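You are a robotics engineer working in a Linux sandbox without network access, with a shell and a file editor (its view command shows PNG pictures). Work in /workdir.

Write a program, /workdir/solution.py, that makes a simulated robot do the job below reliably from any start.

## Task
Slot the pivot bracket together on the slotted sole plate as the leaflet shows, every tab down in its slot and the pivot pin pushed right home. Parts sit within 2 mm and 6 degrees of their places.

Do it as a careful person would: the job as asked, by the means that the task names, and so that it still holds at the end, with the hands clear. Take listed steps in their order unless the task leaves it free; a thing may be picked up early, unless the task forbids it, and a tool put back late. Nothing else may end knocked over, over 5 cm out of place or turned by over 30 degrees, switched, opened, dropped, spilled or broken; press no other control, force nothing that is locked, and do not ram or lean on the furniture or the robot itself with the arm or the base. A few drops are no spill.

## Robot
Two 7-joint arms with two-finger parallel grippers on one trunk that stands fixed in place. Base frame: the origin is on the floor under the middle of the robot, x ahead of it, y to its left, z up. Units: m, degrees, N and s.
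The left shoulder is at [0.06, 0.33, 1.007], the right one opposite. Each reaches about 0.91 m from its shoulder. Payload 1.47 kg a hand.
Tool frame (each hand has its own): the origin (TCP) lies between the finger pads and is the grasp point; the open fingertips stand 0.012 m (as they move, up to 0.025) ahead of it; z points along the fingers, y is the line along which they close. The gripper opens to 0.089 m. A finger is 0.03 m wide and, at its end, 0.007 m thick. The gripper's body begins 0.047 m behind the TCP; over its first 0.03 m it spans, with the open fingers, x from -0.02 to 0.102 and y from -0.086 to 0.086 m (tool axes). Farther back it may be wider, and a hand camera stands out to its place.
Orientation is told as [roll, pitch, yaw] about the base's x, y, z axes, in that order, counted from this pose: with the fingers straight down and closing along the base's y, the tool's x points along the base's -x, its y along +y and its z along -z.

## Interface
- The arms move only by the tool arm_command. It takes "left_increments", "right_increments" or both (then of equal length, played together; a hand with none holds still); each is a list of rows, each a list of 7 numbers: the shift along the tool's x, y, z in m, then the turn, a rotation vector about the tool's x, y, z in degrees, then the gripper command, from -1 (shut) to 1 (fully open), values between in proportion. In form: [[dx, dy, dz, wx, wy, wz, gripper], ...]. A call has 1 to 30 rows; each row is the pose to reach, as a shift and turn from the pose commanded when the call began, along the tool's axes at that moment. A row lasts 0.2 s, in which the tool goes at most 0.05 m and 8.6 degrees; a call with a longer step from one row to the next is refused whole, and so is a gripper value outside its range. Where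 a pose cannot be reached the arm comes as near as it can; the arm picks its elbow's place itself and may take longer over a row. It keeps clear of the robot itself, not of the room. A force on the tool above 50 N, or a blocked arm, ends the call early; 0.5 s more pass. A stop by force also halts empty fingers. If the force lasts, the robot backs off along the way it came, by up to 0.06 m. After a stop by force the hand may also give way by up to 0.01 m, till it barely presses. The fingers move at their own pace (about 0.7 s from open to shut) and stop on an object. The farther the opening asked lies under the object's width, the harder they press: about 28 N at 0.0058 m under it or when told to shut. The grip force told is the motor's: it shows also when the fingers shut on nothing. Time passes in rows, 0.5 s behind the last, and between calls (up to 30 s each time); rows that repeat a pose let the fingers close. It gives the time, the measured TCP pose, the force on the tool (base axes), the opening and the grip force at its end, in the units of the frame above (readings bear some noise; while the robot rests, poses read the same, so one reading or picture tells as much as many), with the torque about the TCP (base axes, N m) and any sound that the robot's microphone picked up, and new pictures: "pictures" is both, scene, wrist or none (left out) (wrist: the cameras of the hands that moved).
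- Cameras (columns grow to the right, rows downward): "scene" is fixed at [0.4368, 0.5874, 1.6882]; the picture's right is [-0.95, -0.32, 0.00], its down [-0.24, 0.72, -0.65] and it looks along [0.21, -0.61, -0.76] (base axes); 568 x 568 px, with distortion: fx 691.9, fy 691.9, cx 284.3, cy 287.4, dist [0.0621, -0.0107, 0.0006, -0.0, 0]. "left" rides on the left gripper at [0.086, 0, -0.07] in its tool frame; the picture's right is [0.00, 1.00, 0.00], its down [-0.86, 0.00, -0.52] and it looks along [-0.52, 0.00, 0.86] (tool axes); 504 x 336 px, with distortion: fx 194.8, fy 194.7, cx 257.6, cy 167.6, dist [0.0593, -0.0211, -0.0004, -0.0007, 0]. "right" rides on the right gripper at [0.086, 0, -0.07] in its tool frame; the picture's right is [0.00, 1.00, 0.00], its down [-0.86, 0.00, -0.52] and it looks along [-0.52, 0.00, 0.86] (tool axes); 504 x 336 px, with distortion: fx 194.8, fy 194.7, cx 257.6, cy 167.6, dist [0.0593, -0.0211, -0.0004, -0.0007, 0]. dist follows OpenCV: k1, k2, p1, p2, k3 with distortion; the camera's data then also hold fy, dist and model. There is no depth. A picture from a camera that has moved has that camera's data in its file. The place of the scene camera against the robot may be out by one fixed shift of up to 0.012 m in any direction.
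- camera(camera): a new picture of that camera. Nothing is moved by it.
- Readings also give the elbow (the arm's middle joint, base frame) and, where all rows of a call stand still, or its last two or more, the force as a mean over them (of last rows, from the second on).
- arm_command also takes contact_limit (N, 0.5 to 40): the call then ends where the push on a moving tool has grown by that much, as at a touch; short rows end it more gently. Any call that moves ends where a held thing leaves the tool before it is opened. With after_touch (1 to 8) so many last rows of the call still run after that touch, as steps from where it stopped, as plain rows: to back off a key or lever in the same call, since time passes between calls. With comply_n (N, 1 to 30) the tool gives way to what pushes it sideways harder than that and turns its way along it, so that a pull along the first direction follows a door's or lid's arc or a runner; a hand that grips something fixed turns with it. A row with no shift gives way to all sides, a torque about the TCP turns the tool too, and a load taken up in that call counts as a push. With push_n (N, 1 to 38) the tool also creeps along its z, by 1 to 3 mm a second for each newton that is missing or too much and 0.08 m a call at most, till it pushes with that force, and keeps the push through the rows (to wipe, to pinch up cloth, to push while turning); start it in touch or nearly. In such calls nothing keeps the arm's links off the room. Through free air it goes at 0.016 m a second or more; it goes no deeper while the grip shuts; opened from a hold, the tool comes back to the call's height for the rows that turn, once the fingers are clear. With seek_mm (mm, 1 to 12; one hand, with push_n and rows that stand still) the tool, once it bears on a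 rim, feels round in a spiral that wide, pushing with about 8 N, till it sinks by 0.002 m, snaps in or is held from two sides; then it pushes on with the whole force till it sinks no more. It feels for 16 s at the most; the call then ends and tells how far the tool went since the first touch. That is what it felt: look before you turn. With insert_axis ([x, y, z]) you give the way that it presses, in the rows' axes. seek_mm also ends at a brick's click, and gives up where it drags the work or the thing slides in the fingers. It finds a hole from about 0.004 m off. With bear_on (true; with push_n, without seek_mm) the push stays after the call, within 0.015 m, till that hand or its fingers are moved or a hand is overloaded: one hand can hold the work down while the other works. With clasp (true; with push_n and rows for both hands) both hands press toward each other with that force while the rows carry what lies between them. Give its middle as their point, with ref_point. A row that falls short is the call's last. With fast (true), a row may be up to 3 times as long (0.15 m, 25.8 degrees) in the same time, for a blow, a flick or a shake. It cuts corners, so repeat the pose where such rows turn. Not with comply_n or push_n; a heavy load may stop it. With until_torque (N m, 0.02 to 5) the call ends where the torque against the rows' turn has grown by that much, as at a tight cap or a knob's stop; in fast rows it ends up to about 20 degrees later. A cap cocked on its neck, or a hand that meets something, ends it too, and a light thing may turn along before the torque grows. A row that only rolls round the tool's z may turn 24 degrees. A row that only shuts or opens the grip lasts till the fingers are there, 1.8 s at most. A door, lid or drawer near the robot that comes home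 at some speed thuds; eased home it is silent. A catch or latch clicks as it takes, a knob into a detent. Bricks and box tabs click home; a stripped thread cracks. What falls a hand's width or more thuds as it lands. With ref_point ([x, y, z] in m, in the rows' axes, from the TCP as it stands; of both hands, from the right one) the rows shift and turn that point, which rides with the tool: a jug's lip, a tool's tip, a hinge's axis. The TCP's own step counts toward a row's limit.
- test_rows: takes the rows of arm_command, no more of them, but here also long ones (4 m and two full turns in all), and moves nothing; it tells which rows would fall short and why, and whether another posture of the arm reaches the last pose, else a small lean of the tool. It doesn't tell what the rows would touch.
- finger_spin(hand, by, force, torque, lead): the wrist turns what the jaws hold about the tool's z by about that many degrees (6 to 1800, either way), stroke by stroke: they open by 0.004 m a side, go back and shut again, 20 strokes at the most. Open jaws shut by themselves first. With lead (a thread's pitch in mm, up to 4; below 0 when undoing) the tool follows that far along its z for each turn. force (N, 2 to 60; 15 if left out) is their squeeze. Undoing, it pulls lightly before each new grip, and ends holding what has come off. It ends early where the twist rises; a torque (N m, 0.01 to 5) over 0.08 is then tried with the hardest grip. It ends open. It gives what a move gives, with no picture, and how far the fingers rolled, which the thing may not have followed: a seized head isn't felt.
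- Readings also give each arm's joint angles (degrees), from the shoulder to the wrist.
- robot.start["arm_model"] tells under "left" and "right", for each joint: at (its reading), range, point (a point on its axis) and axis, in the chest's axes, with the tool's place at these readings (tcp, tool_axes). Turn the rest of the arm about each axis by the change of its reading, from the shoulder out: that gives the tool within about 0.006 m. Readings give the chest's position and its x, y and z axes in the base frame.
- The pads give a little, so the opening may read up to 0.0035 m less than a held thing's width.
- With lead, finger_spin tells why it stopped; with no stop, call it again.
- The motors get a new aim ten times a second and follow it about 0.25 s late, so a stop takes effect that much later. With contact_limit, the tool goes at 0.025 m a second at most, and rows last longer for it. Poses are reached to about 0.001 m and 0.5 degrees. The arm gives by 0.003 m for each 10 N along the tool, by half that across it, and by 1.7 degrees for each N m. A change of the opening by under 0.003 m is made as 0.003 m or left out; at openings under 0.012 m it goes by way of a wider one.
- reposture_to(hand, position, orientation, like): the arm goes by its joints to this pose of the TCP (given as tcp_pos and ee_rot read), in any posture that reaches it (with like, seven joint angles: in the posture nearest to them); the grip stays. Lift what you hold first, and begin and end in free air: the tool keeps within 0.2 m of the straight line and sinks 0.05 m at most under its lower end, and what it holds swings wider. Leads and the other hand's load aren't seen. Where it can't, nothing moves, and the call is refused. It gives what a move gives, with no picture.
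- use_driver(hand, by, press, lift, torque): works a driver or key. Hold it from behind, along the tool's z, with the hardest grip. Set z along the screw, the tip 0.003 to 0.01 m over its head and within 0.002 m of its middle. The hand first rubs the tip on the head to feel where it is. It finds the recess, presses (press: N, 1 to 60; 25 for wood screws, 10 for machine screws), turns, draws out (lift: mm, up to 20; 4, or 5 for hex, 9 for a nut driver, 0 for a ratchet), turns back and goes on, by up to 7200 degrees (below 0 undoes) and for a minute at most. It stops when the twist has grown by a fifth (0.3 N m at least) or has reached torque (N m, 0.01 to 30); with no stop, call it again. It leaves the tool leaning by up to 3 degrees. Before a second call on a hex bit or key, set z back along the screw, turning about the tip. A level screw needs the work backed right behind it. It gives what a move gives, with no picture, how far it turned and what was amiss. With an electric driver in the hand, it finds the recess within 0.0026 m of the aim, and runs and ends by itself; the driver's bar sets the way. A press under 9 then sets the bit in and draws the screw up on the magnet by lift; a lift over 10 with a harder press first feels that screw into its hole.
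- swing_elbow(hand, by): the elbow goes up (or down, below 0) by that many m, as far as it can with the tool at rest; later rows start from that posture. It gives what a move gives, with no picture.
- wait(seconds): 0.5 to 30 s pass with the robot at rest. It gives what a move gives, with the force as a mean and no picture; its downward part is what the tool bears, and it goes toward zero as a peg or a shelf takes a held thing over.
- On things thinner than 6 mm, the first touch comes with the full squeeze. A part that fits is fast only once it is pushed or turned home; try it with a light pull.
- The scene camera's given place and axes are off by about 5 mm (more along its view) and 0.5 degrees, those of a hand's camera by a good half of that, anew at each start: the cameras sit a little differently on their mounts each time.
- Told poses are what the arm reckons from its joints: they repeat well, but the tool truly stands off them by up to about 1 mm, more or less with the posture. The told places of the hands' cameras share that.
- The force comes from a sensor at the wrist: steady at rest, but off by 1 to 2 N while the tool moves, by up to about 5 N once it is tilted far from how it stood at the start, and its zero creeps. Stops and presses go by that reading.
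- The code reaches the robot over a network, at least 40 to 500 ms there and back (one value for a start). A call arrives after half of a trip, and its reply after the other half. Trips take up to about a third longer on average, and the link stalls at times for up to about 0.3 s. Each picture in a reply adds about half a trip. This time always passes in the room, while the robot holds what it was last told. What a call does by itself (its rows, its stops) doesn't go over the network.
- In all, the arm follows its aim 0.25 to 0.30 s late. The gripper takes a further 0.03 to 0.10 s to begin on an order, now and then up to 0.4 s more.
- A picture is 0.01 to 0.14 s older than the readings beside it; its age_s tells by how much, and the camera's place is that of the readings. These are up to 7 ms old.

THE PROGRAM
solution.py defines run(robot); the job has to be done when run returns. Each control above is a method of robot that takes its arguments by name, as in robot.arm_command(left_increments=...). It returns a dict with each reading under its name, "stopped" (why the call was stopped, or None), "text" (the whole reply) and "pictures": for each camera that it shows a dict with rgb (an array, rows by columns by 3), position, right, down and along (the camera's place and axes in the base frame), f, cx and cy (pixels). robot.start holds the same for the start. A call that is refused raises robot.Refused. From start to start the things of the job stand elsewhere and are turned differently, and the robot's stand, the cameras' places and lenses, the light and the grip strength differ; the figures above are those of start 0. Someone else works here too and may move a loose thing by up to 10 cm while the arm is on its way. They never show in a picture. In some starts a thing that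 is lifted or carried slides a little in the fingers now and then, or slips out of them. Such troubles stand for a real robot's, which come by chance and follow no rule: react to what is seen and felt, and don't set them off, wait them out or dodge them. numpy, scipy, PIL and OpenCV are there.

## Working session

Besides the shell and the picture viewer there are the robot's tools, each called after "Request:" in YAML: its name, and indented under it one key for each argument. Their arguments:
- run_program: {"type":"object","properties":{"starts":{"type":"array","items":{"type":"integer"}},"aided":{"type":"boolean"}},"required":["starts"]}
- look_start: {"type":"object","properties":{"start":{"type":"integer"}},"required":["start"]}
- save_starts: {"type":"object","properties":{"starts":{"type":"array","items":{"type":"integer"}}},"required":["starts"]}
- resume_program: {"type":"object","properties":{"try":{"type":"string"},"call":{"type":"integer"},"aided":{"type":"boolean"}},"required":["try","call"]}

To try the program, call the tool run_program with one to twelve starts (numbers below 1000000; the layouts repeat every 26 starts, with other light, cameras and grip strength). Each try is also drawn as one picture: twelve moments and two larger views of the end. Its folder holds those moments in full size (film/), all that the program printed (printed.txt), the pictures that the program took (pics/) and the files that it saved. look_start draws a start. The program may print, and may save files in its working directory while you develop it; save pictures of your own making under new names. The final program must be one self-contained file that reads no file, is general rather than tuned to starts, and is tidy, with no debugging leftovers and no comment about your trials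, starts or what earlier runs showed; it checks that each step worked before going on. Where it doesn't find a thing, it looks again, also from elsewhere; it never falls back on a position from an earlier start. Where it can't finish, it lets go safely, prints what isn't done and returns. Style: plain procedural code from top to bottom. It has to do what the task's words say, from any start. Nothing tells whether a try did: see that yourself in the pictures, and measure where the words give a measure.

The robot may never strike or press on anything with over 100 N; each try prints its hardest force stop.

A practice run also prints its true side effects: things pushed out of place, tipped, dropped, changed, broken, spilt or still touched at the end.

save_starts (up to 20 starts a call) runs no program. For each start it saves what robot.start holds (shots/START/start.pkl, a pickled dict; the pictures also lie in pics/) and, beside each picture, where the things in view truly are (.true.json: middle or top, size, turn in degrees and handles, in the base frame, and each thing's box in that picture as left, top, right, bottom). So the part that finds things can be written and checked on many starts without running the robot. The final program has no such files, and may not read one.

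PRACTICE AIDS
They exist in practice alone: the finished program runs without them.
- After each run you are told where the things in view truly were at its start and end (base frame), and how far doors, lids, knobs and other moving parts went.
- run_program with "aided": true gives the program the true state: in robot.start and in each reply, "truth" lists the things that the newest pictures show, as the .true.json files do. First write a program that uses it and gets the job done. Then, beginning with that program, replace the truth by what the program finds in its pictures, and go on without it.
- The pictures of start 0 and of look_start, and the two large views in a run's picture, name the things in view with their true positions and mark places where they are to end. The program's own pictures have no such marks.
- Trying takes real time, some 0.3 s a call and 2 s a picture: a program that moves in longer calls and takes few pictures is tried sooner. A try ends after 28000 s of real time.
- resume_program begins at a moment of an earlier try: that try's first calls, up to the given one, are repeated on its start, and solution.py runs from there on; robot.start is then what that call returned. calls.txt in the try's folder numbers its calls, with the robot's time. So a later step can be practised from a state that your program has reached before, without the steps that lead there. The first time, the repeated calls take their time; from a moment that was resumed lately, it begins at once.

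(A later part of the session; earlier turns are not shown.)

View /workdir/v/a.png

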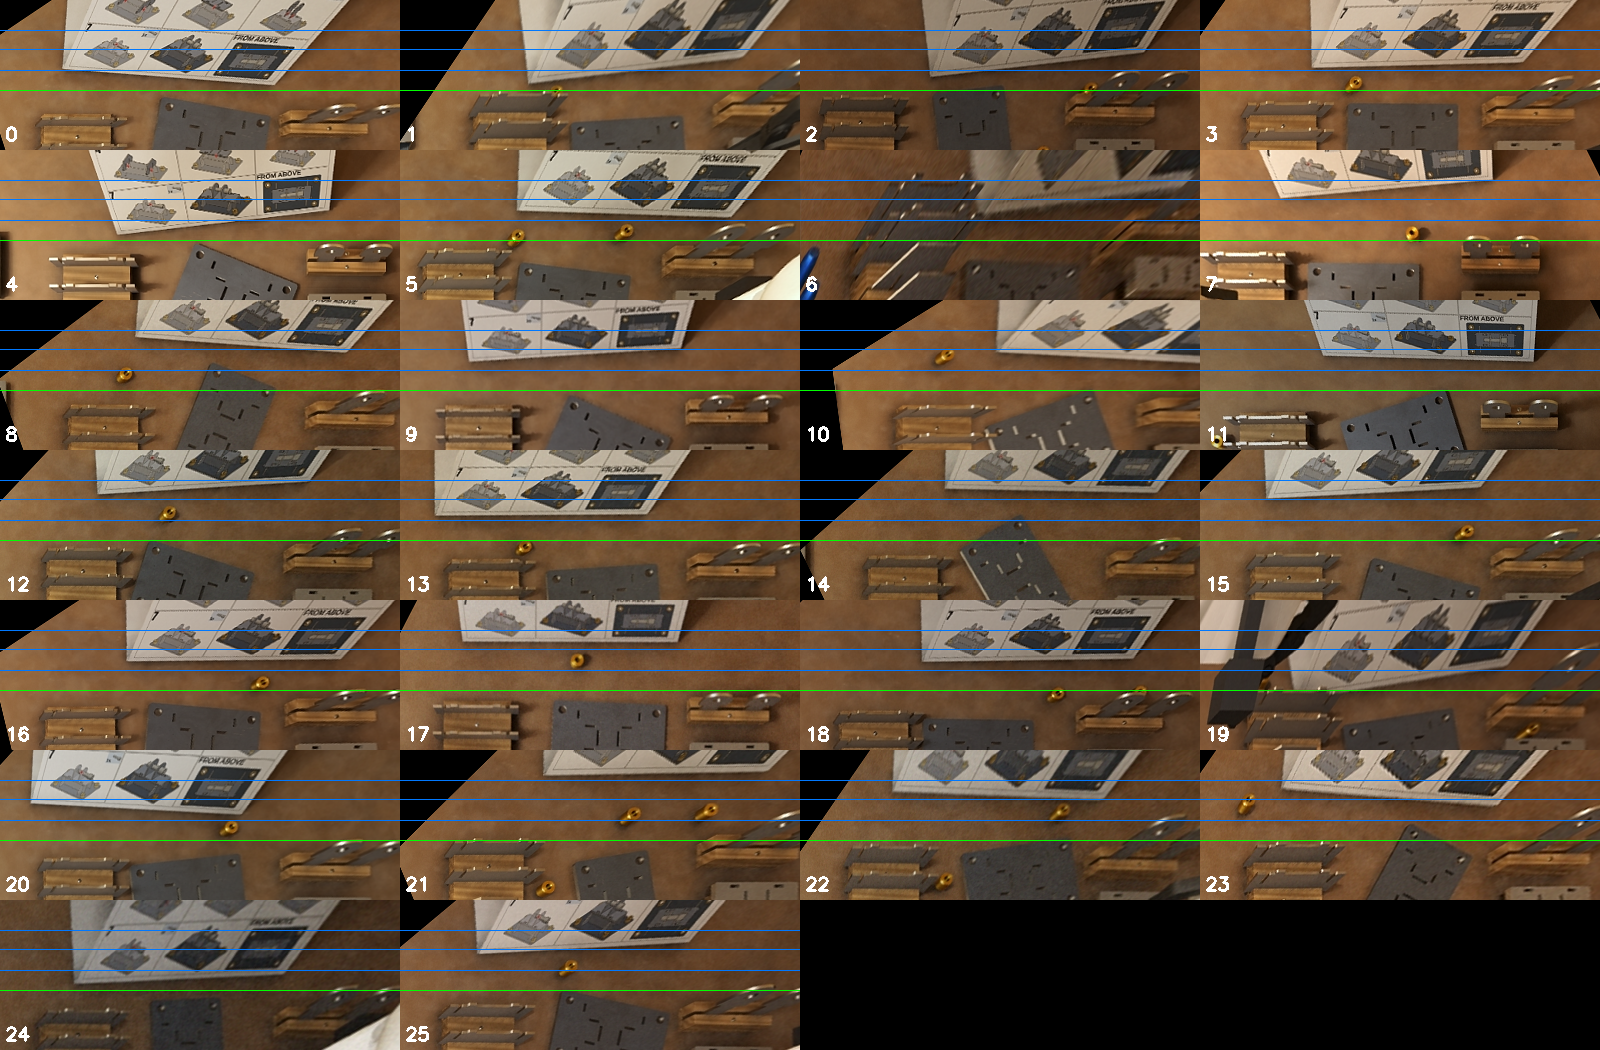

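```bash
cd /workdir && ls && wc -l src/*.py && cat build.sh && cat src/a_geom.py src/b_shapes.py
```

```text
build.sh
cont.py
dev.py
drop.py
e1.py
e2.py
e3.py
ed.py
mkres.py
pics
q.py
runs
s0.py
s1.py
shots
snip.py
solution.py
src
src_v24
start0
t1.py
t2.py
t3.py
t4.py
t5.py
t6.py
t7.py
t8.py
t9.py
v
xlib.py
    90 src/a_geom.py
   147 src/b_shapes.py
   320 src/c_see.py
   340 src/d_move.py
   217 src/e_find.py
   143 src/e_search.py
   220 src/f_plan.py
   233 src/g_handle.py
   112 src/h_plate.py
   131 src/y_main.py
    47 src/z_debug.py
  2000 total
cd /workdir
if [ "$1" = final ]; then cat src/[a-y]_*.py | grep -v '# DBG$' > solution.py; else cat src/[a-z]_*.py > solution.py; fi
[ -n "$2" ] && cat "$2" >> solution.py
python3 -m pyflakes solution.py 2>/dev/null; python3 -c "import solution"
"""Slots the pivot bracket together on its sole plate.

Order of the leaflet: sole plate, four bosses, two long ribs, two cross ribs,
deck, two cheeks, pivot pin. The parts are found by fitting their outlines to
the pictures of the hand cameras, and are felt into their slots.
Lengths are in m unless a name or comment says mm; poses are 4 x 4 matrices.
"""
import heapq
import itertools

import cv2
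import numpy as np
from scipy.ndimage import distance_transform_edt
from scipy.optimize import least_squares, linear_sum_assignment
from scipy.spatial import ConvexHull, cKDTree
from scipy.spatial.transform import Rotation

MM = 0.001
DEG = np.pi / 180
X, Y, Z = np.eye(3)


# ---------------------------------------------------------------- poses

def unit(v):
    v = np.asarray(v, float)
    return v / np.maximum(np.linalg.norm(v, axis=-1, keepdims=True), 1e-12)


def frame(axes, origin=(0, 0, 0)):
    pose = np.eye(4)
    pose[:3, :3], pose[:3, 3] = axes, origin
    return pose


def shift(*offset):
    return frame(np.eye(3), np.ravel(offset))


def turn(axis, degrees):
    return frame(cv2.Rodrigues(unit(axis) * degrees * DEG)[0])


def twist(six):
    """The pose for a shift (first three) and a rotation vector (last three)."""
    return frame(cv2.Rodrigues(np.array(six[3:], float))[0], six[:3])


def untwist(pose):
    return np.r_[pose[:3, 3], Rotation.from_matrix(pose[:3, :3]).as_rotvec()]


def inverse(pose):
    return frame(pose[:3, :3].T, -pose[:3, :3].T @ pose[:3, 3])


def carry(pose, points):
    return np.asarray(points, float) @ pose[:3, :3].T + pose[:3, 3]


def apart(a, b):
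    """Distance (m) and angle (degrees) between two poses."""
    six = untwist(inverse(a) @ b)
    return np.linalg.norm(six[:3]), np.linalg.norm(six[3:]) / DEG


def heading(pose):
    return np.arctan2(pose[1, 0], pose[0, 0]) / DEG


def tilt_of(pose):
    return np.arccos(np.clip(pose[2, 2], -1, 1)) / DEG


def flat_pose(x, y, z, yaw):
    return shift(x, y, z) @ turn(Z, yaw)


def levelled(pose, height):
    return flat_pose(*pose[:2, 3], height, heading(pose))


def between(a, b, share):
    six = untwist(inverse(a) @ b)
    return a @ twist(six * share)


def raised(pose, height):
    return shift(0, 0, height) @ pose


# ---------------------------------------------------------------- shapes of the kit
# A solid is an outline (mm) drawn out along a third axis; a shape is a list of solids.

LYING = np.eye(3)
STANDING = np.array([X, Z, -Y]).T
END_ON = np.array([Y, Z, X]).T
CELL = 0.25


def arc(x, y, radius, start=0, end=360):
    steps = max(3, int(abs(end - start) / 15))
    angles = np.linspace(start, end, steps + 1)[:steps + (end - start != 360)] * DEG
    return list(zip(x + radius * np.cos(angles), y + radius * np.sin(angles)))


def oblong(x, y, length, width, corner=0):
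    a, b = length / 2 - corner, width / 2 - corner
    corners = [(x + a, y + b), (x - a, y + b), (x - a, y - b), (x + a, y - b)]
    if not corner:
        return corners
    return [p for k, c in enumerate(corners) for p in arc(*c, corner, 90 * k, 90 * k + 90)]


def mirrored(half):
    return half + [(-u, v) for u, v in half[::-1]]


def solid(loops, low, high, axes=LYING, round_=None, faces=(0, 1)):
    """Samples a solid's edges and draws its section, for fitting, sight lines and clearances."""
    loops = [np.array(loop, float) for loop in loops]
    points, tangents = [], []
    for loop in loops:
        steps = np.roll(loop, -1, 0) - loop
        ways = unit(steps)
        for start, step, way, before in zip(loop, steps, ways, np.roll(ways, 1, 0)):
            length = np.linalg.norm(step)
            sharp = way @ before < 0.8
            if sharp and high - low > 3:
                for share in (0.3, 0.5, 0.7):
                    points.append([*start, low + share * (high - low)])
                    tangents.append(Z)
            if sharp and length < 3:
                continue
            count = max(1, round(length / (2.5 if length < 40 else 4)))
            for share, face in itertools.product((np.arange(count) + 0.5) / count, faces):
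                points.append([*(start + share * step), (low, high)[face]])
                tangents.append([*way, 0])
    corner = loops[0].min(0) - 1
    size = np.ceil((loops[0].max(0) + 1 - corner) / CELL).astype(int)
    section = np.zeros(size[::-1], np.uint8)
    for k, loop in enumerate(loops):
        cv2.fillPoly(section, [np.round((loop - corner) / CELL * 16).astype(np.int32)], int(k == 0), shift=4)
    return dict(place=frame(axes), corner=corner, section=cv2.erode(section, np.ones((3, 3), np.uint8)) > 0,
                distance=cv2.distanceTransform(1 - section, cv2.DIST_L2, 5) * CELL,
                low=np.r_[loops[0].min(0), low], high=np.r_[loops[0].max(0), high], round=round_,
                points=np.array(points) @ axes.T * MM, tangents=np.array(tangents) @ axes.T)


def cylinder(radius, low, high, axes=LYING, bore=0, faces=(0, 1)):
    loops = [arc(0, 0, radius)] + ([arc(0, 0, bore)] if bore else [])
    return solid(loops, low, high, axes, radius, faces)


def block(x, y, z):
    """A box from its three ranges (mm)."""
    return solid([oblong(np.mean(x), np.mean(y), x[1] - x[0], y[1] - y[0])], *z, faces=(1,))


def moved(shape, pose):
    return [dict(body, place=pose @ body["place"], points=carry(pose, body["points"]),
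                 tangents=body["tangents"] @ pose[:3, :3].T) for body in shape]


def at_mm(x, y, z, yaw=0):
    return flat_pose(x * MM, y * MM, z * MM, yaw)


FOUR = [(1, 1), (-1, 1), (-1, -1), (1, -1)]
CHEEK_SLOTS = [oblong(20 * s, 0, 5.5, 30.5) for s in (1, -1)]
SHAPES = {
    "sole": [solid([oblong(0, 0, 220, 140, 6)] + CHEEK_SLOTS
                   + [arc(92 * a, 52 * b, 7.8) for a, b in FOUR]
                   + [oblong(36 * a, 22 * b, 20.5, 5.5) for a, b in FOUR]
                   + [oblong(60 * a, 44 * b, 5.5, 16.5) for a, b in FOUR], -6, 0, faces=(1,))],
    "boss": [cylinder(12, 0, 15, bore=4.5), cylinder(7.5, -5, 0, faces=(0,))],
    "long rib": [solid([mirrored([(26, 0), (26, -3.5), (27.5, -5), (44.5, -5), (46, -3.5), (46, 0), (80, 0),
                                  (80, 40), (64.3, 40), (62.8, 38.5), (62.8, 19.7), (57.2, 19.7),
                                  (57.2, 38.5), (55.7, 40), (48, 40), (48, 43.5), (46.5, 45), (33.5, 45),
                                  (32, 43.5), (32, 40)])], -2.5, 2.5, STANDING)],
    "cross rib": [solid([mirrored([(17.7, 0), (19.2, 1.5), (19.2, 20.3), (24.8, 20.3), (24.8, 1.5), (26.3, 0),
                                   (36, 0), (36, -3.5), (37.5, -5), (50.5, -5), (52, -3.5), (52, 0), (58, 0),
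                                   (58, 10), (32, 40)])], -2.5, 2.5, STANDING)],
    "deck": [solid([oblong(0, 0, 150, 60, 4)] + CHEEK_SLOTS
                   + [oblong(40 * a, 22 * b, 16.5, 5.5) for a, b in FOUR], 0, 6)],
    "cheek": [solid([[(-26, 0), (-15, 0), (-15, -48.5), (-13.5, -50), (13.5, -50), (15, -48.5), (15, 0), (26, 0)]
                     + arc(0, 30, 26, 0, 180), arc(0, 30, 8.4)], -2.5, 2.5, STANDING)],
    "pin": [cylinder(8, -65, 0, END_ON, faces=(0,)), cylinder(12, 0, 23.5, END_ON)],
    "rib rack": [block((-65, 65), y, (0, 20)) for y in ((-95, -78), (-72, -28), (-22, 22), (28, 72), (78, 95))],
    "cheek rack": [block((-75, 75), y, (0, 28)) for y in ((-22, -3), (3, 22))],
    "deck stand": [block((-60, 60), (-17, 17), (-22, 0))],
    "pin cradle": [block(x, y, (-24, 2)) for x in ((-62, -54), (-12, -4)) for y in ((-13, -9), (9, 13))],
}
PIN_PLAN = [solid([[(-66, -8), (0, -8), (0, -12), (24, -12), (24, 12), (0, 12), (0, 8), (-66, 8)]], -1, 0, faces=(1,))]

# Height of each thing's origin over the bench as it is laid out, and what belongs with it there.
STANDS = {"sole": 0.006, "boss": 0.005, "deck": 0.022, "pin": 0.024, "rib rack": 0, "cheek rack": 0}
WITH_IT = {"rib rack": [("cross rib", at_mm(0, -75, 11)), ("cross rib", at_mm(0, -25, 11)),
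                        ("long rib", at_mm(0, 25, 11)), ("long rib", at_mm(0, 75, 11))],
           "cheek rack": [("cheek", at_mm(-43, 0, 56)), ("cheek", at_mm(43, 0, 56))],
           "deck": [("deck stand", at_mm(0, 0, 0))], "pin": [("pin cradle", at_mm(0, 0, 0))]}

# Where the parts go, in the frame of the sole plate's top face, in the leaflet's order.
SEATS = {"boss": [at_mm(92 * a, 52 * b, 0) for a, b in FOUR],
         "long rib": [at_mm(0, 22, 0), at_mm(0, -22, 0)],
         "cross rib": [at_mm(60, 0, 0, 90), at_mm(-60, 0, 0, 90)],
         "deck": [at_mm(0, 0, 40)],
         "cheek": [at_mm(20, 0, 46, 90), at_mm(-20, 0, 46, 90)],
         "pin": [at_mm(22.5, 0, 76), at_mm(-22.5, 0, 76, 180)]}
NEEDED = {"boss": 4, "long rib": 2, "cross rib": 2, "deck": 1, "cheek": 2, "pin": 1}
# Each part's centre of mass in its own frame.
MIDDLES = {name: np.array(point) * MM for name, point in (
    ("sole", (0, 0, -3)), ("boss", (0, 0, 7.5)), ("long rib", (0, 0, 19)), ("cross rib", (0, 0, 18)),
    ("deck", (0, 0, 3)), ("cheek", (0, 0, 6)), ("pin", (-13, 0, 0)))}
# A boss comes to rest upright, on the edges of spigot and flange, on its side or upside down.
BOSS_TILTS = np.array([0, 42, 90, 180])


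def outline(name):
    return np.vstack([body["points"] for body in SHAPES[name]])


def twins(name, pose):
    """The poses in which the part is just the same."""
    return [pose @ turn(Z, yaw) for yaw in range(0, 360, {"boss": 15, "pin": 360}.get(name, 180))]


def resting(name, spot, attitude):
    """The pose of a part that is turned like the attitude and rests on this spot."""
    pose = frame(attitude[:3, :3]) @ shift(-MIDDLES[name])
    return shift(spot - carry(pose, outline(name))[:, 2].min() * Z) @ pose


def resting_boss(spot, yaw, tilt):
    """The pose of a boss that rests on this spot with its top tilted toward the yaw."""
    return resting("boss", spot, turn(Z, yaw) @ turn(Y, tilt))
```

```bash
cd /workdir && cat src/c_see.py
```

```text
# ---------------------------------------------------------------- cameras and edge fitting

def project(view, points):
    """Pixels of base-frame points, and whether they lie well inside the picture."""
    local = carry(inverse(view["pose"]), points)
    depth = np.maximum(local[..., 2], 1e-3)
    x, y = np.clip(local[..., 0] / depth, -2, 2), np.clip(local[..., 1] / depth, -2, 2)
    k1, k2, p1, p2, k3 = view["dist"]
    r2 = np.minimum(x * x + y * y, 3)
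    gain = 1 + r2 * (k1 + r2 * (k2 + r2 * k3))
    u = view["f"][0] * (x * gain + 2 * p1 * x * y + p2 * (r2 + 2 * x * x)) + view["c"][0]
    v = view["f"][1] * (y * gain + p1 * (r2 + 2 * y * y) + 2 * p2 * x * y) + view["c"][1]
    rows, cols = view["rgb"].shape[:2]
    inside = (depth > 0.02) & (u > 3) & (u < cols - 4) & (v > 3) & (v < rows - 4)
    return np.stack([u, v], -1), inside


def make_view(picture):
    """A picture with its camera's data; the pose's axes are right, down and along."""
    u, _, vt = np.linalg.svd(np.array([picture["right"], picture["down"], picture["along"]], float).T)
    rgb = np.asarray(picture["rgb"], np.float32)
    return dict(pose=frame(u @ vt, picture["position"]), rgb=rgb, tone=16 * np.sqrt(rgb + 12),
                f=(picture["f"], picture.get("fy", picture["f"])), c=(picture["cx"], picture["cy"]),
                dist=picture.get("dist", np.zeros(5)), free=np.ones(rgb.shape[:2], bool), hand=None)


def sample(image, pixels):
    grid = pixels.astype(np.float32).reshape(len(pixels), -1, 2)
    values = cv2.remap(image, grid[..., 0], grid[..., 1], cv2.INTER_CUBIC, borderMode=cv2.BORDER_REPLICATE)
    return values.reshape(pixels.shape[:-1] + image.shape[2:])


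def hidden(eye, points, things):
    """Which points one of the things, each a (shape, pose), hides from the eye."""
    blocked = np.zeros(len(points), bool)
    for shape, pose in things:
        for body in shape:
            local = inverse(pose @ body["place"])
            start = carry(local, eye) / MM
            way = carry(local, points) / MM - start
            way[np.abs(way) < 1e-9] = 1e-9
            a, b = (body["low"] + 0.2 - start) / way, (body["high"] - 0.2 - start) / way
            enter = np.maximum(np.minimum(a, b).max(1), 0)
            leave = np.minimum(np.maximum(a, b).min(1), 1)
            hit = np.flatnonzero((leave > enter) & ~blocked)
            along = enter[hit, None] + (leave - enter)[hit, None] * np.linspace(0, 1, 20)
            cells = np.round((start[:2] + along[..., None] * way[hit, None, :2] - body["corner"]) / CELL).astype(int)
            blocked[hit] = body["section"][cells[..., 1], cells[..., 0]].any(1)
    return blocked


def visible_edges(view, shape, pose, others=()):
    """Points on the edges that this view should show, and their directions (part's frame)."""
    eye = view["pose"][:3, 3]
    points, tangents = [b["points"] for b in shape], [b["tangents"] for b in shape]
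    for body in shape:
        if body["round"]:
            local = carry(inverse(pose @ body["place"]), eye) / MM
            spread = np.arccos(min(1, body["round"] / np.hypot(*local[:2])))
            levels = np.arange(body["low"][2] + 1.5, body["high"][2] - 1, 2)
            for angle in np.arctan2(local[1], local[0]) + np.array([spread, -spread]):
                rim = body["round"] * np.array([np.cos(angle), np.sin(angle)])
                points.append(carry(body["place"], np.array([[*rim, level] for level in levels]) * MM))
                tangents.append(np.tile(body["place"][:3, 2], (len(levels), 1)))
    points, tangents = np.vstack(points), np.vstack(tangents)
    world = carry(pose, points)
    pixels, keep = project(view, world)
    at = np.round(pixels[keep]).astype(int)
    keep[keep] = view["free"][at[:, 1], at[:, 0]]
    keep[keep] = ~hidden(eye, world[keep], [(shape, pose), *others])
    return points[keep], tangents[keep]


def edge_normals(view, world, ways):
    pixels = project(view, world)[0]
    along = unit(project(view, world + ways * 1e-4)[0] - pixels)
    return pixels, along, along[:, ::-1] * [1, -1]


def find_edges(view, pose, points, tangents, reach):
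    """Looks up to `reach` pixels across each edge: the pixel found, the edge's normal, a weight."""
    pixels, along, across = edge_normals(view, carry(pose, points), tangents @ pose[:3, :3].T)
    steps = np.arange(-np.ceil(reach) - 1, np.ceil(reach) + 1.1, 0.5)
    grid = (pixels[:, None, None] + steps[:, None, None] * across[:, None, None]
            + np.array([-1, 0, 1])[:, None] * along[:, None, None])
    profile = sample(view["tone"], grid).mean(2)
    slope = np.linalg.norm(profile[:, 2:] - profile[:, :-2], axis=2)
    left, mid, right = slope[:, :-2], slope[:, 1:-1], slope[:, 2:]
    merit = ((mid >= left) & (mid > right)) * mid ** 0.7 * np.exp(-(steps[2:-2] / reach) ** 2)
    best, row = merit.argmax(1), np.arange(len(points))
    left, mid, right = left[row, best], mid[row, best], right[row, best]
    offset = steps[2:-2][best] + np.clip(0.25 * (right - left) / np.maximum(2 * mid - left - right, 1e-6), -0.25, 0.25)
    weight = (merit[row, best] > 0) * np.clip((mid - 3) / 9, 0, 1)
    return pixels + offset[:, None] * across, across, weight


def fit(shape, pose, views, slack, reaches=(6, 4, 2.5, 1.5, 1.2), others=(), prior=None):
    """Moves a shape onto its edges in the views.

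    slack: how far it may stray from the prior along (mm) and about (degrees) its own axes.
    Gives the pose, the share of its visible edges that were found there (match), their
    number (count) and the information matrix.
    """
    prior = pose if prior is None else prior
    stiffness = 1 / (np.maximum(slack, 1e-4) * [MM, MM, MM, DEG, DEG, DEG]) ** 2
    for reach in reaches:
        seen = []
        for view in views:
            points, tangents = visible_edges(view, shape, pose, others)
            if len(points):
                seen.append((view, points, *find_edges(view, pose, points, tangents, reach)))
        if not seen:
            return dict(pose=pose, match=0, count=0, information=np.diag(stiffness))
        for _ in range(4):
            normal, pull = np.diag(stiffness), -stiffness * untwist(inverse(prior) @ pose)
            agree = []
            for view, points, found, across, weight in seen:
                world = carry(pose, points)
                pixels = project(view, world)[0]
                miss = ((found - pixels) * across).sum(1)
                gain = np.stack([((project(view, world + 1e-5 * axis)[0] - pixels) * across).sum(1) / 1e-5
                                 for axis in pose[:3, :3].T], 1)
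                rows = np.hstack([gain, np.cross(points, gain)])
                trust = weight / (1 + (miss / (0.35 * reach)) ** 2) ** 2 / (0.4 * reach) ** 2
                normal += rows.T @ (rows * trust[:, None])
                pull += rows.T @ (miss * trust)
                agree.append(weight * np.exp(-miss ** 2))
            pose = pose @ twist(np.linalg.solve(normal, pull))
    agree = np.concatenate(agree)
    return dict(pose=pose, match=agree.mean(), count=len(agree), information=normal)


def edge_field(views, xs, ys, height):
    """Edge directions on a level plane as doubled-angle vectors, averaged over the views."""
    grid = np.stack([*np.meshgrid(xs, ys), np.full((len(ys), len(xs)), height)], -1)
    total, seen = np.zeros((len(ys), len(xs), 2), np.float32), np.zeros((len(ys), len(xs)), np.float32)
    for view in views:
        pixels, inside = project(view, grid)
        pixels = pixels.astype(np.float32)
        inside &= cv2.remap(view["free"].astype(np.uint8), pixels, None, cv2.INTER_NEAREST) > 0
        flat = cv2.remap(view["tone"], cv2.resize(pixels, None, fx=2, fy=2), None, cv2.INTER_LINEAR)
        flat = cv2.GaussianBlur(flat, (0, 0), 0.7)
        gx, gy = cv2.Sobel(flat, cv2.CV_32F, 1, 0) / 8, cv2.Sobel(flat, cv2.CV_32F, 0, 1) / 8
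        field = np.dstack([(gx * gx - gy * gy).sum(2), 2 * (gx * gy).sum(2)])
        field /= (gx * gx + gy * gy).sum(2)[..., None] + 25
        total += cv2.resize(field, inside.shape[::-1], interpolation=cv2.INTER_AREA) * inside[..., None]
        seen += inside
    return total / np.maximum(seen, 1)[..., None]


def search(shape, views, height, region, yaws, count=4):
    """The likeliest level poses of a shape, by its edges as seen from above, best first."""
    cell = 0.002
    points, tangents = np.vstack([b["points"] for b in shape]), np.vstack([b["tangents"] for b in shape])
    keep = (np.abs(tangents[:, 2]) < 0.01) & ~hidden(np.array([0, 0, 50.0]), points, [(shape, np.eye(4))])
    points, tangents = points[keep], tangents[keep]
    half = int(np.hypot(points[:, 0], points[:, 1]).max() / cell) + 2
    xs, ys = (np.arange(low - half * cell, high + half * cell, cell) for low, high in region)
    levels = np.round(points[:, 2] / MM)
    fields = {level: edge_field(views, xs, ys, height + level * MM)
              for level in set(levels) if (levels == level).mean() > 0.1}
    best = np.full((len(ys) - 2 * half, len(xs) - 2 * half), -np.inf)
    best_yaw = np.zeros_like(best)
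    for yaw in yaws:
        cells = np.round(carry(turn(Z, yaw), points)[:, :2] / cell).astype(int) + half
        doubled = 2 * (np.arctan2(tangents[:, 1], tangents[:, 0]) + (yaw + 90) * DEG)
        score = 0
        for level, field in fields.items():
            stencil, on = np.zeros((2 * half + 1, 2 * half + 1, 2), np.float32), levels == level
            stencil[cells[on, 1], cells[on, 0]] = np.c_[np.cos(doubled[on]), np.sin(doubled[on])]
            score = score + cv2.matchTemplate(field, stencil, cv2.TM_CCORR) / np.square(stencil).sum()
        best_yaw[score > best] = yaw
        best = np.maximum(best, score)
    poses = []
    for _ in range(count):
        row, col = np.unravel_index(best.argmax(), best.shape)
        poses.append(flat_pose(xs[col + half], ys[row + half], height, best_yaw[row, col]))
        best[max(0, row - 4):row + 5, max(0, col - 4):col + 5] = -np.inf
    return poses


def brass(view):
    """Pixels that are far yellower than the bench."""
    rgb = cv2.GaussianBlur(view["rgb"], (0, 0), 0.7)
    ratio = (rgb[..., 2] + 8) / (rgb[..., 1] + 8)
    bright = rgb[..., 0] > 60
    return (ratio < 0.5 * np.median(ratio[bright & view["free"]])) & bright & (rgb[..., 1] > 0.45 * rgb[..., 0]) & view["free"]


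def sight_lines(view, pixels):
    (fx, fy), (cx, cy) = view["f"], view["c"]
    lens = np.array([[fx, 0, cx], [0, fy, cy], [0, 0, 1]])
    flat = cv2.undistortPoints(np.reshape(pixels, (-1, 1, 2)).astype(float), lens, np.array(view["dist"], float))
    return unit(np.c_[flat[:, 0], np.ones(len(flat))] @ view["pose"][:3, :3].T)


def on_level(view, pixels, height):
    """Where the sight lines of these pixels meet a level plane."""
    ways, eye = sight_lines(view, pixels), view["pose"][:3, 3]
    return eye + ways * ((height - eye[2]) / np.minimum(ways[:, 2], -1e-3))[:, None]


def edge_planes(view):
    """The picture's edge pixels as sight lines and normals of the planes through eye and edge.

    Also, for each pixel of the picture, which of them is nearest and how well it lies on that one.
    """
    smooth = cv2.GaussianBlur(view["tone"], (0, 0), 0.8)
    gx, gy = cv2.Sobel(smooth, cv2.CV_32F, 1, 0), cv2.Sobel(smooth, cv2.CV_32F, 0, 1)
    edges = (cv2.Canny(gx.astype(np.int16), gy.astype(np.int16), 14, 30, L2gradient=True) > 0) & view["free"]
    doubled = cv2.GaussianBlur(np.dstack([(gx * gx - gy * gy).sum(2), 2 * (gx * gy).sum(2)]), (0, 0), 0.8)[edges]
    angles, pixels = np.arctan2(doubled[:, 1], doubled[:, 0]) / 2, np.argwhere(edges)[:, ::-1]
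    rays = sight_lines(view, pixels)
    planes = unit(np.cross(rays, sight_lines(view, pixels + np.c_[-np.sin(angles), np.cos(angles)])))
    gap, nearest = distance_transform_edt(~edges, return_indices=True)
    return dict(rays=rays, planes=planes, nearest=(np.cumsum(edges).reshape(edges.shape) - 1)[tuple(nearest)],
                closeness=np.exp(-(gap / 1.5) ** 2))


def edge_cloud(views, low, high):
    """Points in a box that lie on an edge in several views, and the directions of these edges."""
    edges, points, tangents = [edge_planes(view) for view in views], [], []
    for view, own in zip(views, edges):
        eye = view["pose"][:3, 3]
        samples = eye + own["rays"][::2, None] * np.arange(0.07, 0.42, 0.0012)[:, None]
        ray, step = np.nonzero(((samples > low) & (samples < high)).all(2))
        samples, weights, planes = samples[ray, step], [], []
        for other, theirs in zip(views, edges):
            if other is not view:
                pixels, inside = project(other, samples)
                cols, rows = np.round(pixels * inside[:, None]).astype(int).T
                weights.append(theirs["closeness"][rows, cols] * inside)
                planes.append(theirs["nearest"][rows, cols])
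        keep = np.sum(weights, 0) > 2
        planes = np.array([theirs["planes"][nearest[keep]] for theirs, nearest in zip((e for e in edges if e is not own), planes)])
        ways = unit(np.cross(own["planes"][::2][ray[keep]], planes))
        support = (np.array(weights)[:, keep] * np.exp(-(np.einsum("kni,jni->kjn", ways, planes) / 0.13) ** 2)).sum(1)
        order = np.argsort(-support.max(0))
        best = order[np.unique(ray[keep][order], return_index=True)[1]]
        best = best[support.max(0)[best] > 2.2]
        points.append(samples[keep][best])
        tangents.append(ways[support.argmax(0)[best], best])
    return np.vstack(points), np.vstack(tangents)


def axes_along(ways, rolls):
    """Rotations that take x to these directions, rolled about them by these angles."""
    side = unit(np.cross(ways, [0.31, 0.53, 0.79]))
    side = side * np.cos(rolls)[:, None] + np.cross(ways, side) * np.sin(rolls)[:, None]
    return np.stack([ways, side, np.cross(ways, side)], 2)


def cloud_poses(shape, points, tangents, floor, count=14):
    """Poses that lay a shape's edges along those of the cloud, by random trials that are then refined."""
    chance, cell, corner = np.random.default_rng(0), 0.002, points.min(0) - 0.012
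    index = np.full(((points.max(0) + 0.012 - corner) / cell).astype(int) + 1, -1)
    index[tuple(((points - corner) / cell).astype(int).T)] = np.arange(len(points))
    gap, nearest = distance_transform_edt(index < 0, cell, return_indices=True)
    way_there = tangents[index[tuple(nearest)]]
    body, ways = np.vstack([b["points"] for b in shape]), np.vstack([b["tangents"] for b in shape])

    def merit(axes, origins, some, tolerance):
        placed = body[some] @ axes.transpose(0, 2, 1) + origins[:, None]
        cells = tuple(np.clip(((placed - corner) / cell).astype(int), 0, np.array(gap.shape) - 1).transpose(2, 0, 1))
        along = ((ways[some] @ axes.transpose(0, 2, 1)) * way_there[cells]).sum(2)
        return (np.exp(-(gap[cells] / tolerance) ** 2) * along ** 4).mean(1) * (placed[..., 2].min(1) > floor - tolerance)

    trials = []
    for _ in range(12):
        there, here = chance.integers(len(points), size=20000), chance.integers(len(body), size=20000)
        axes = (axes_along(tangents[there] * chance.choice([-1, 1], (20000, 1)), chance.uniform(0, 2 * np.pi, 20000))
                @ axes_along(ways[here], np.zeros(20000)).transpose(0, 2, 1))
        origins = points[there] - np.einsum("nij,nj->ni", axes, body[here])
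        best = np.argsort(-merit(axes, origins, chance.choice(len(body), 40, False), 0.006))[:25]
        trials += [frame(axes[k], origins[k]) for k in best]
    poses, some = np.array(trials), chance.choice(len(body), min(len(body), 120), False)
    for size in (1, 1, 0.7, 0.7, 0.5, 0.5, 0.3, 0.3):
        steps = np.array([np.eye(4)] + [twist(step) for step in chance.normal(0, size, (40, 6)) * ([0.003] * 3 + [0.06] * 3)])
        tried = (poses[:, None] @ steps).reshape(-1, 4, 4)
        merits = merit(tried[:, :3, :3], tried[:, :3, 3], some, 0.002 + 0.003 * size).reshape(len(poses), -1)
        poses = tried.reshape(len(poses), -1, 4, 4)[np.arange(len(poses)), merits.argmax(1)]
    distinct = []
    for pose in poses[np.argsort(-merits.max(1))]:
        if len(distinct) < count and all(cKDTree(carry(other, body)).query(carry(pose, body))[0].max() > 0.005 for other in distinct):
            distinct.append(pose)
    return distinct


def finger_tip(width):
    """How far the fingertips stand ahead of the TCP at this opening."""
    return np.interp(width, [0, 0.012, 0.03, 0.05, 0.07, 0.089], [0.0246, 0.0253, 0.0251, 0.0229, 0.0187, 0.0123])


def gripper_lumps(width):
    """The hand as convex lumps, each given by its corners in the tool frame."""
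    gap, tip = width / 2 / MM, finger_tip(width) / MM
    elbow_y, elbow_z = np.interp(gap, [0, 6, 18, 45], [54, 60, 70, 88]), np.interp(gap, [0, 18, 45], [-39, -50, -72])
    lumps = []
    for side in (1, -1):
        for half, outline in ((15, [(gap, tip), (gap + 7, tip), (gap + 7, tip - 42), (gap, tip - 42)]),
                              (9, [(gap, tip - 8), (gap + 14, tip - 8), (gap + 14, tip - 42), (gap, tip - 42)]),
                              (15, [(gap + 1, tip - 40), (gap + 16, tip - 42), (elbow_y, elbow_z + 4),
                                    (elbow_y - 4, elbow_z - 14), (50, -85), (min(gap + 1, 18), -50)])):
            lumps.append([(x, side * y, z) for x in (half, -half) for y, z in outline])
    lumps.append([(a * x, b * y, z) for a, b in FOUR for x, y, z in ((22, 50, -47), (36, 50, -160))])
    lumps.append(list(itertools.product((-59, -30), (-25, 25), (-126, -85))))
    lumps.append([(x, y, z) for y in (-14, 14) for x, z in ((78, -77), (101, -66), (114, -89), (91, -103))])
    lumps.append([(x, y, z) for y in (-5, 5) for x, z in ((34, -133), (34, -122), (85, -91), (90, -100))])
    lumps.append([(44 * np.cos(a), 44 * np.sin(a), z) for a in np.arange(8) * np.pi / 4 for z in (-160, -290)])
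    return [np.array(lump, float) * MM for lump in lumps]


def mask_lumps(view, tool, lumps):
    """Marks the pixels that these lumps of a hand cover."""
    covered = np.zeros(view["free"].shape, np.uint8)
    for lump in lumps:
        hull = cv2.convexHull(np.round(project(view, carry(tool, lump))[0]).astype(np.int32))
        cv2.fillConvexPoly(covered, hull, 1)
    view["free"] &= cv2.dilate(covered, np.ones((7, 7), np.uint8)) == 0
```

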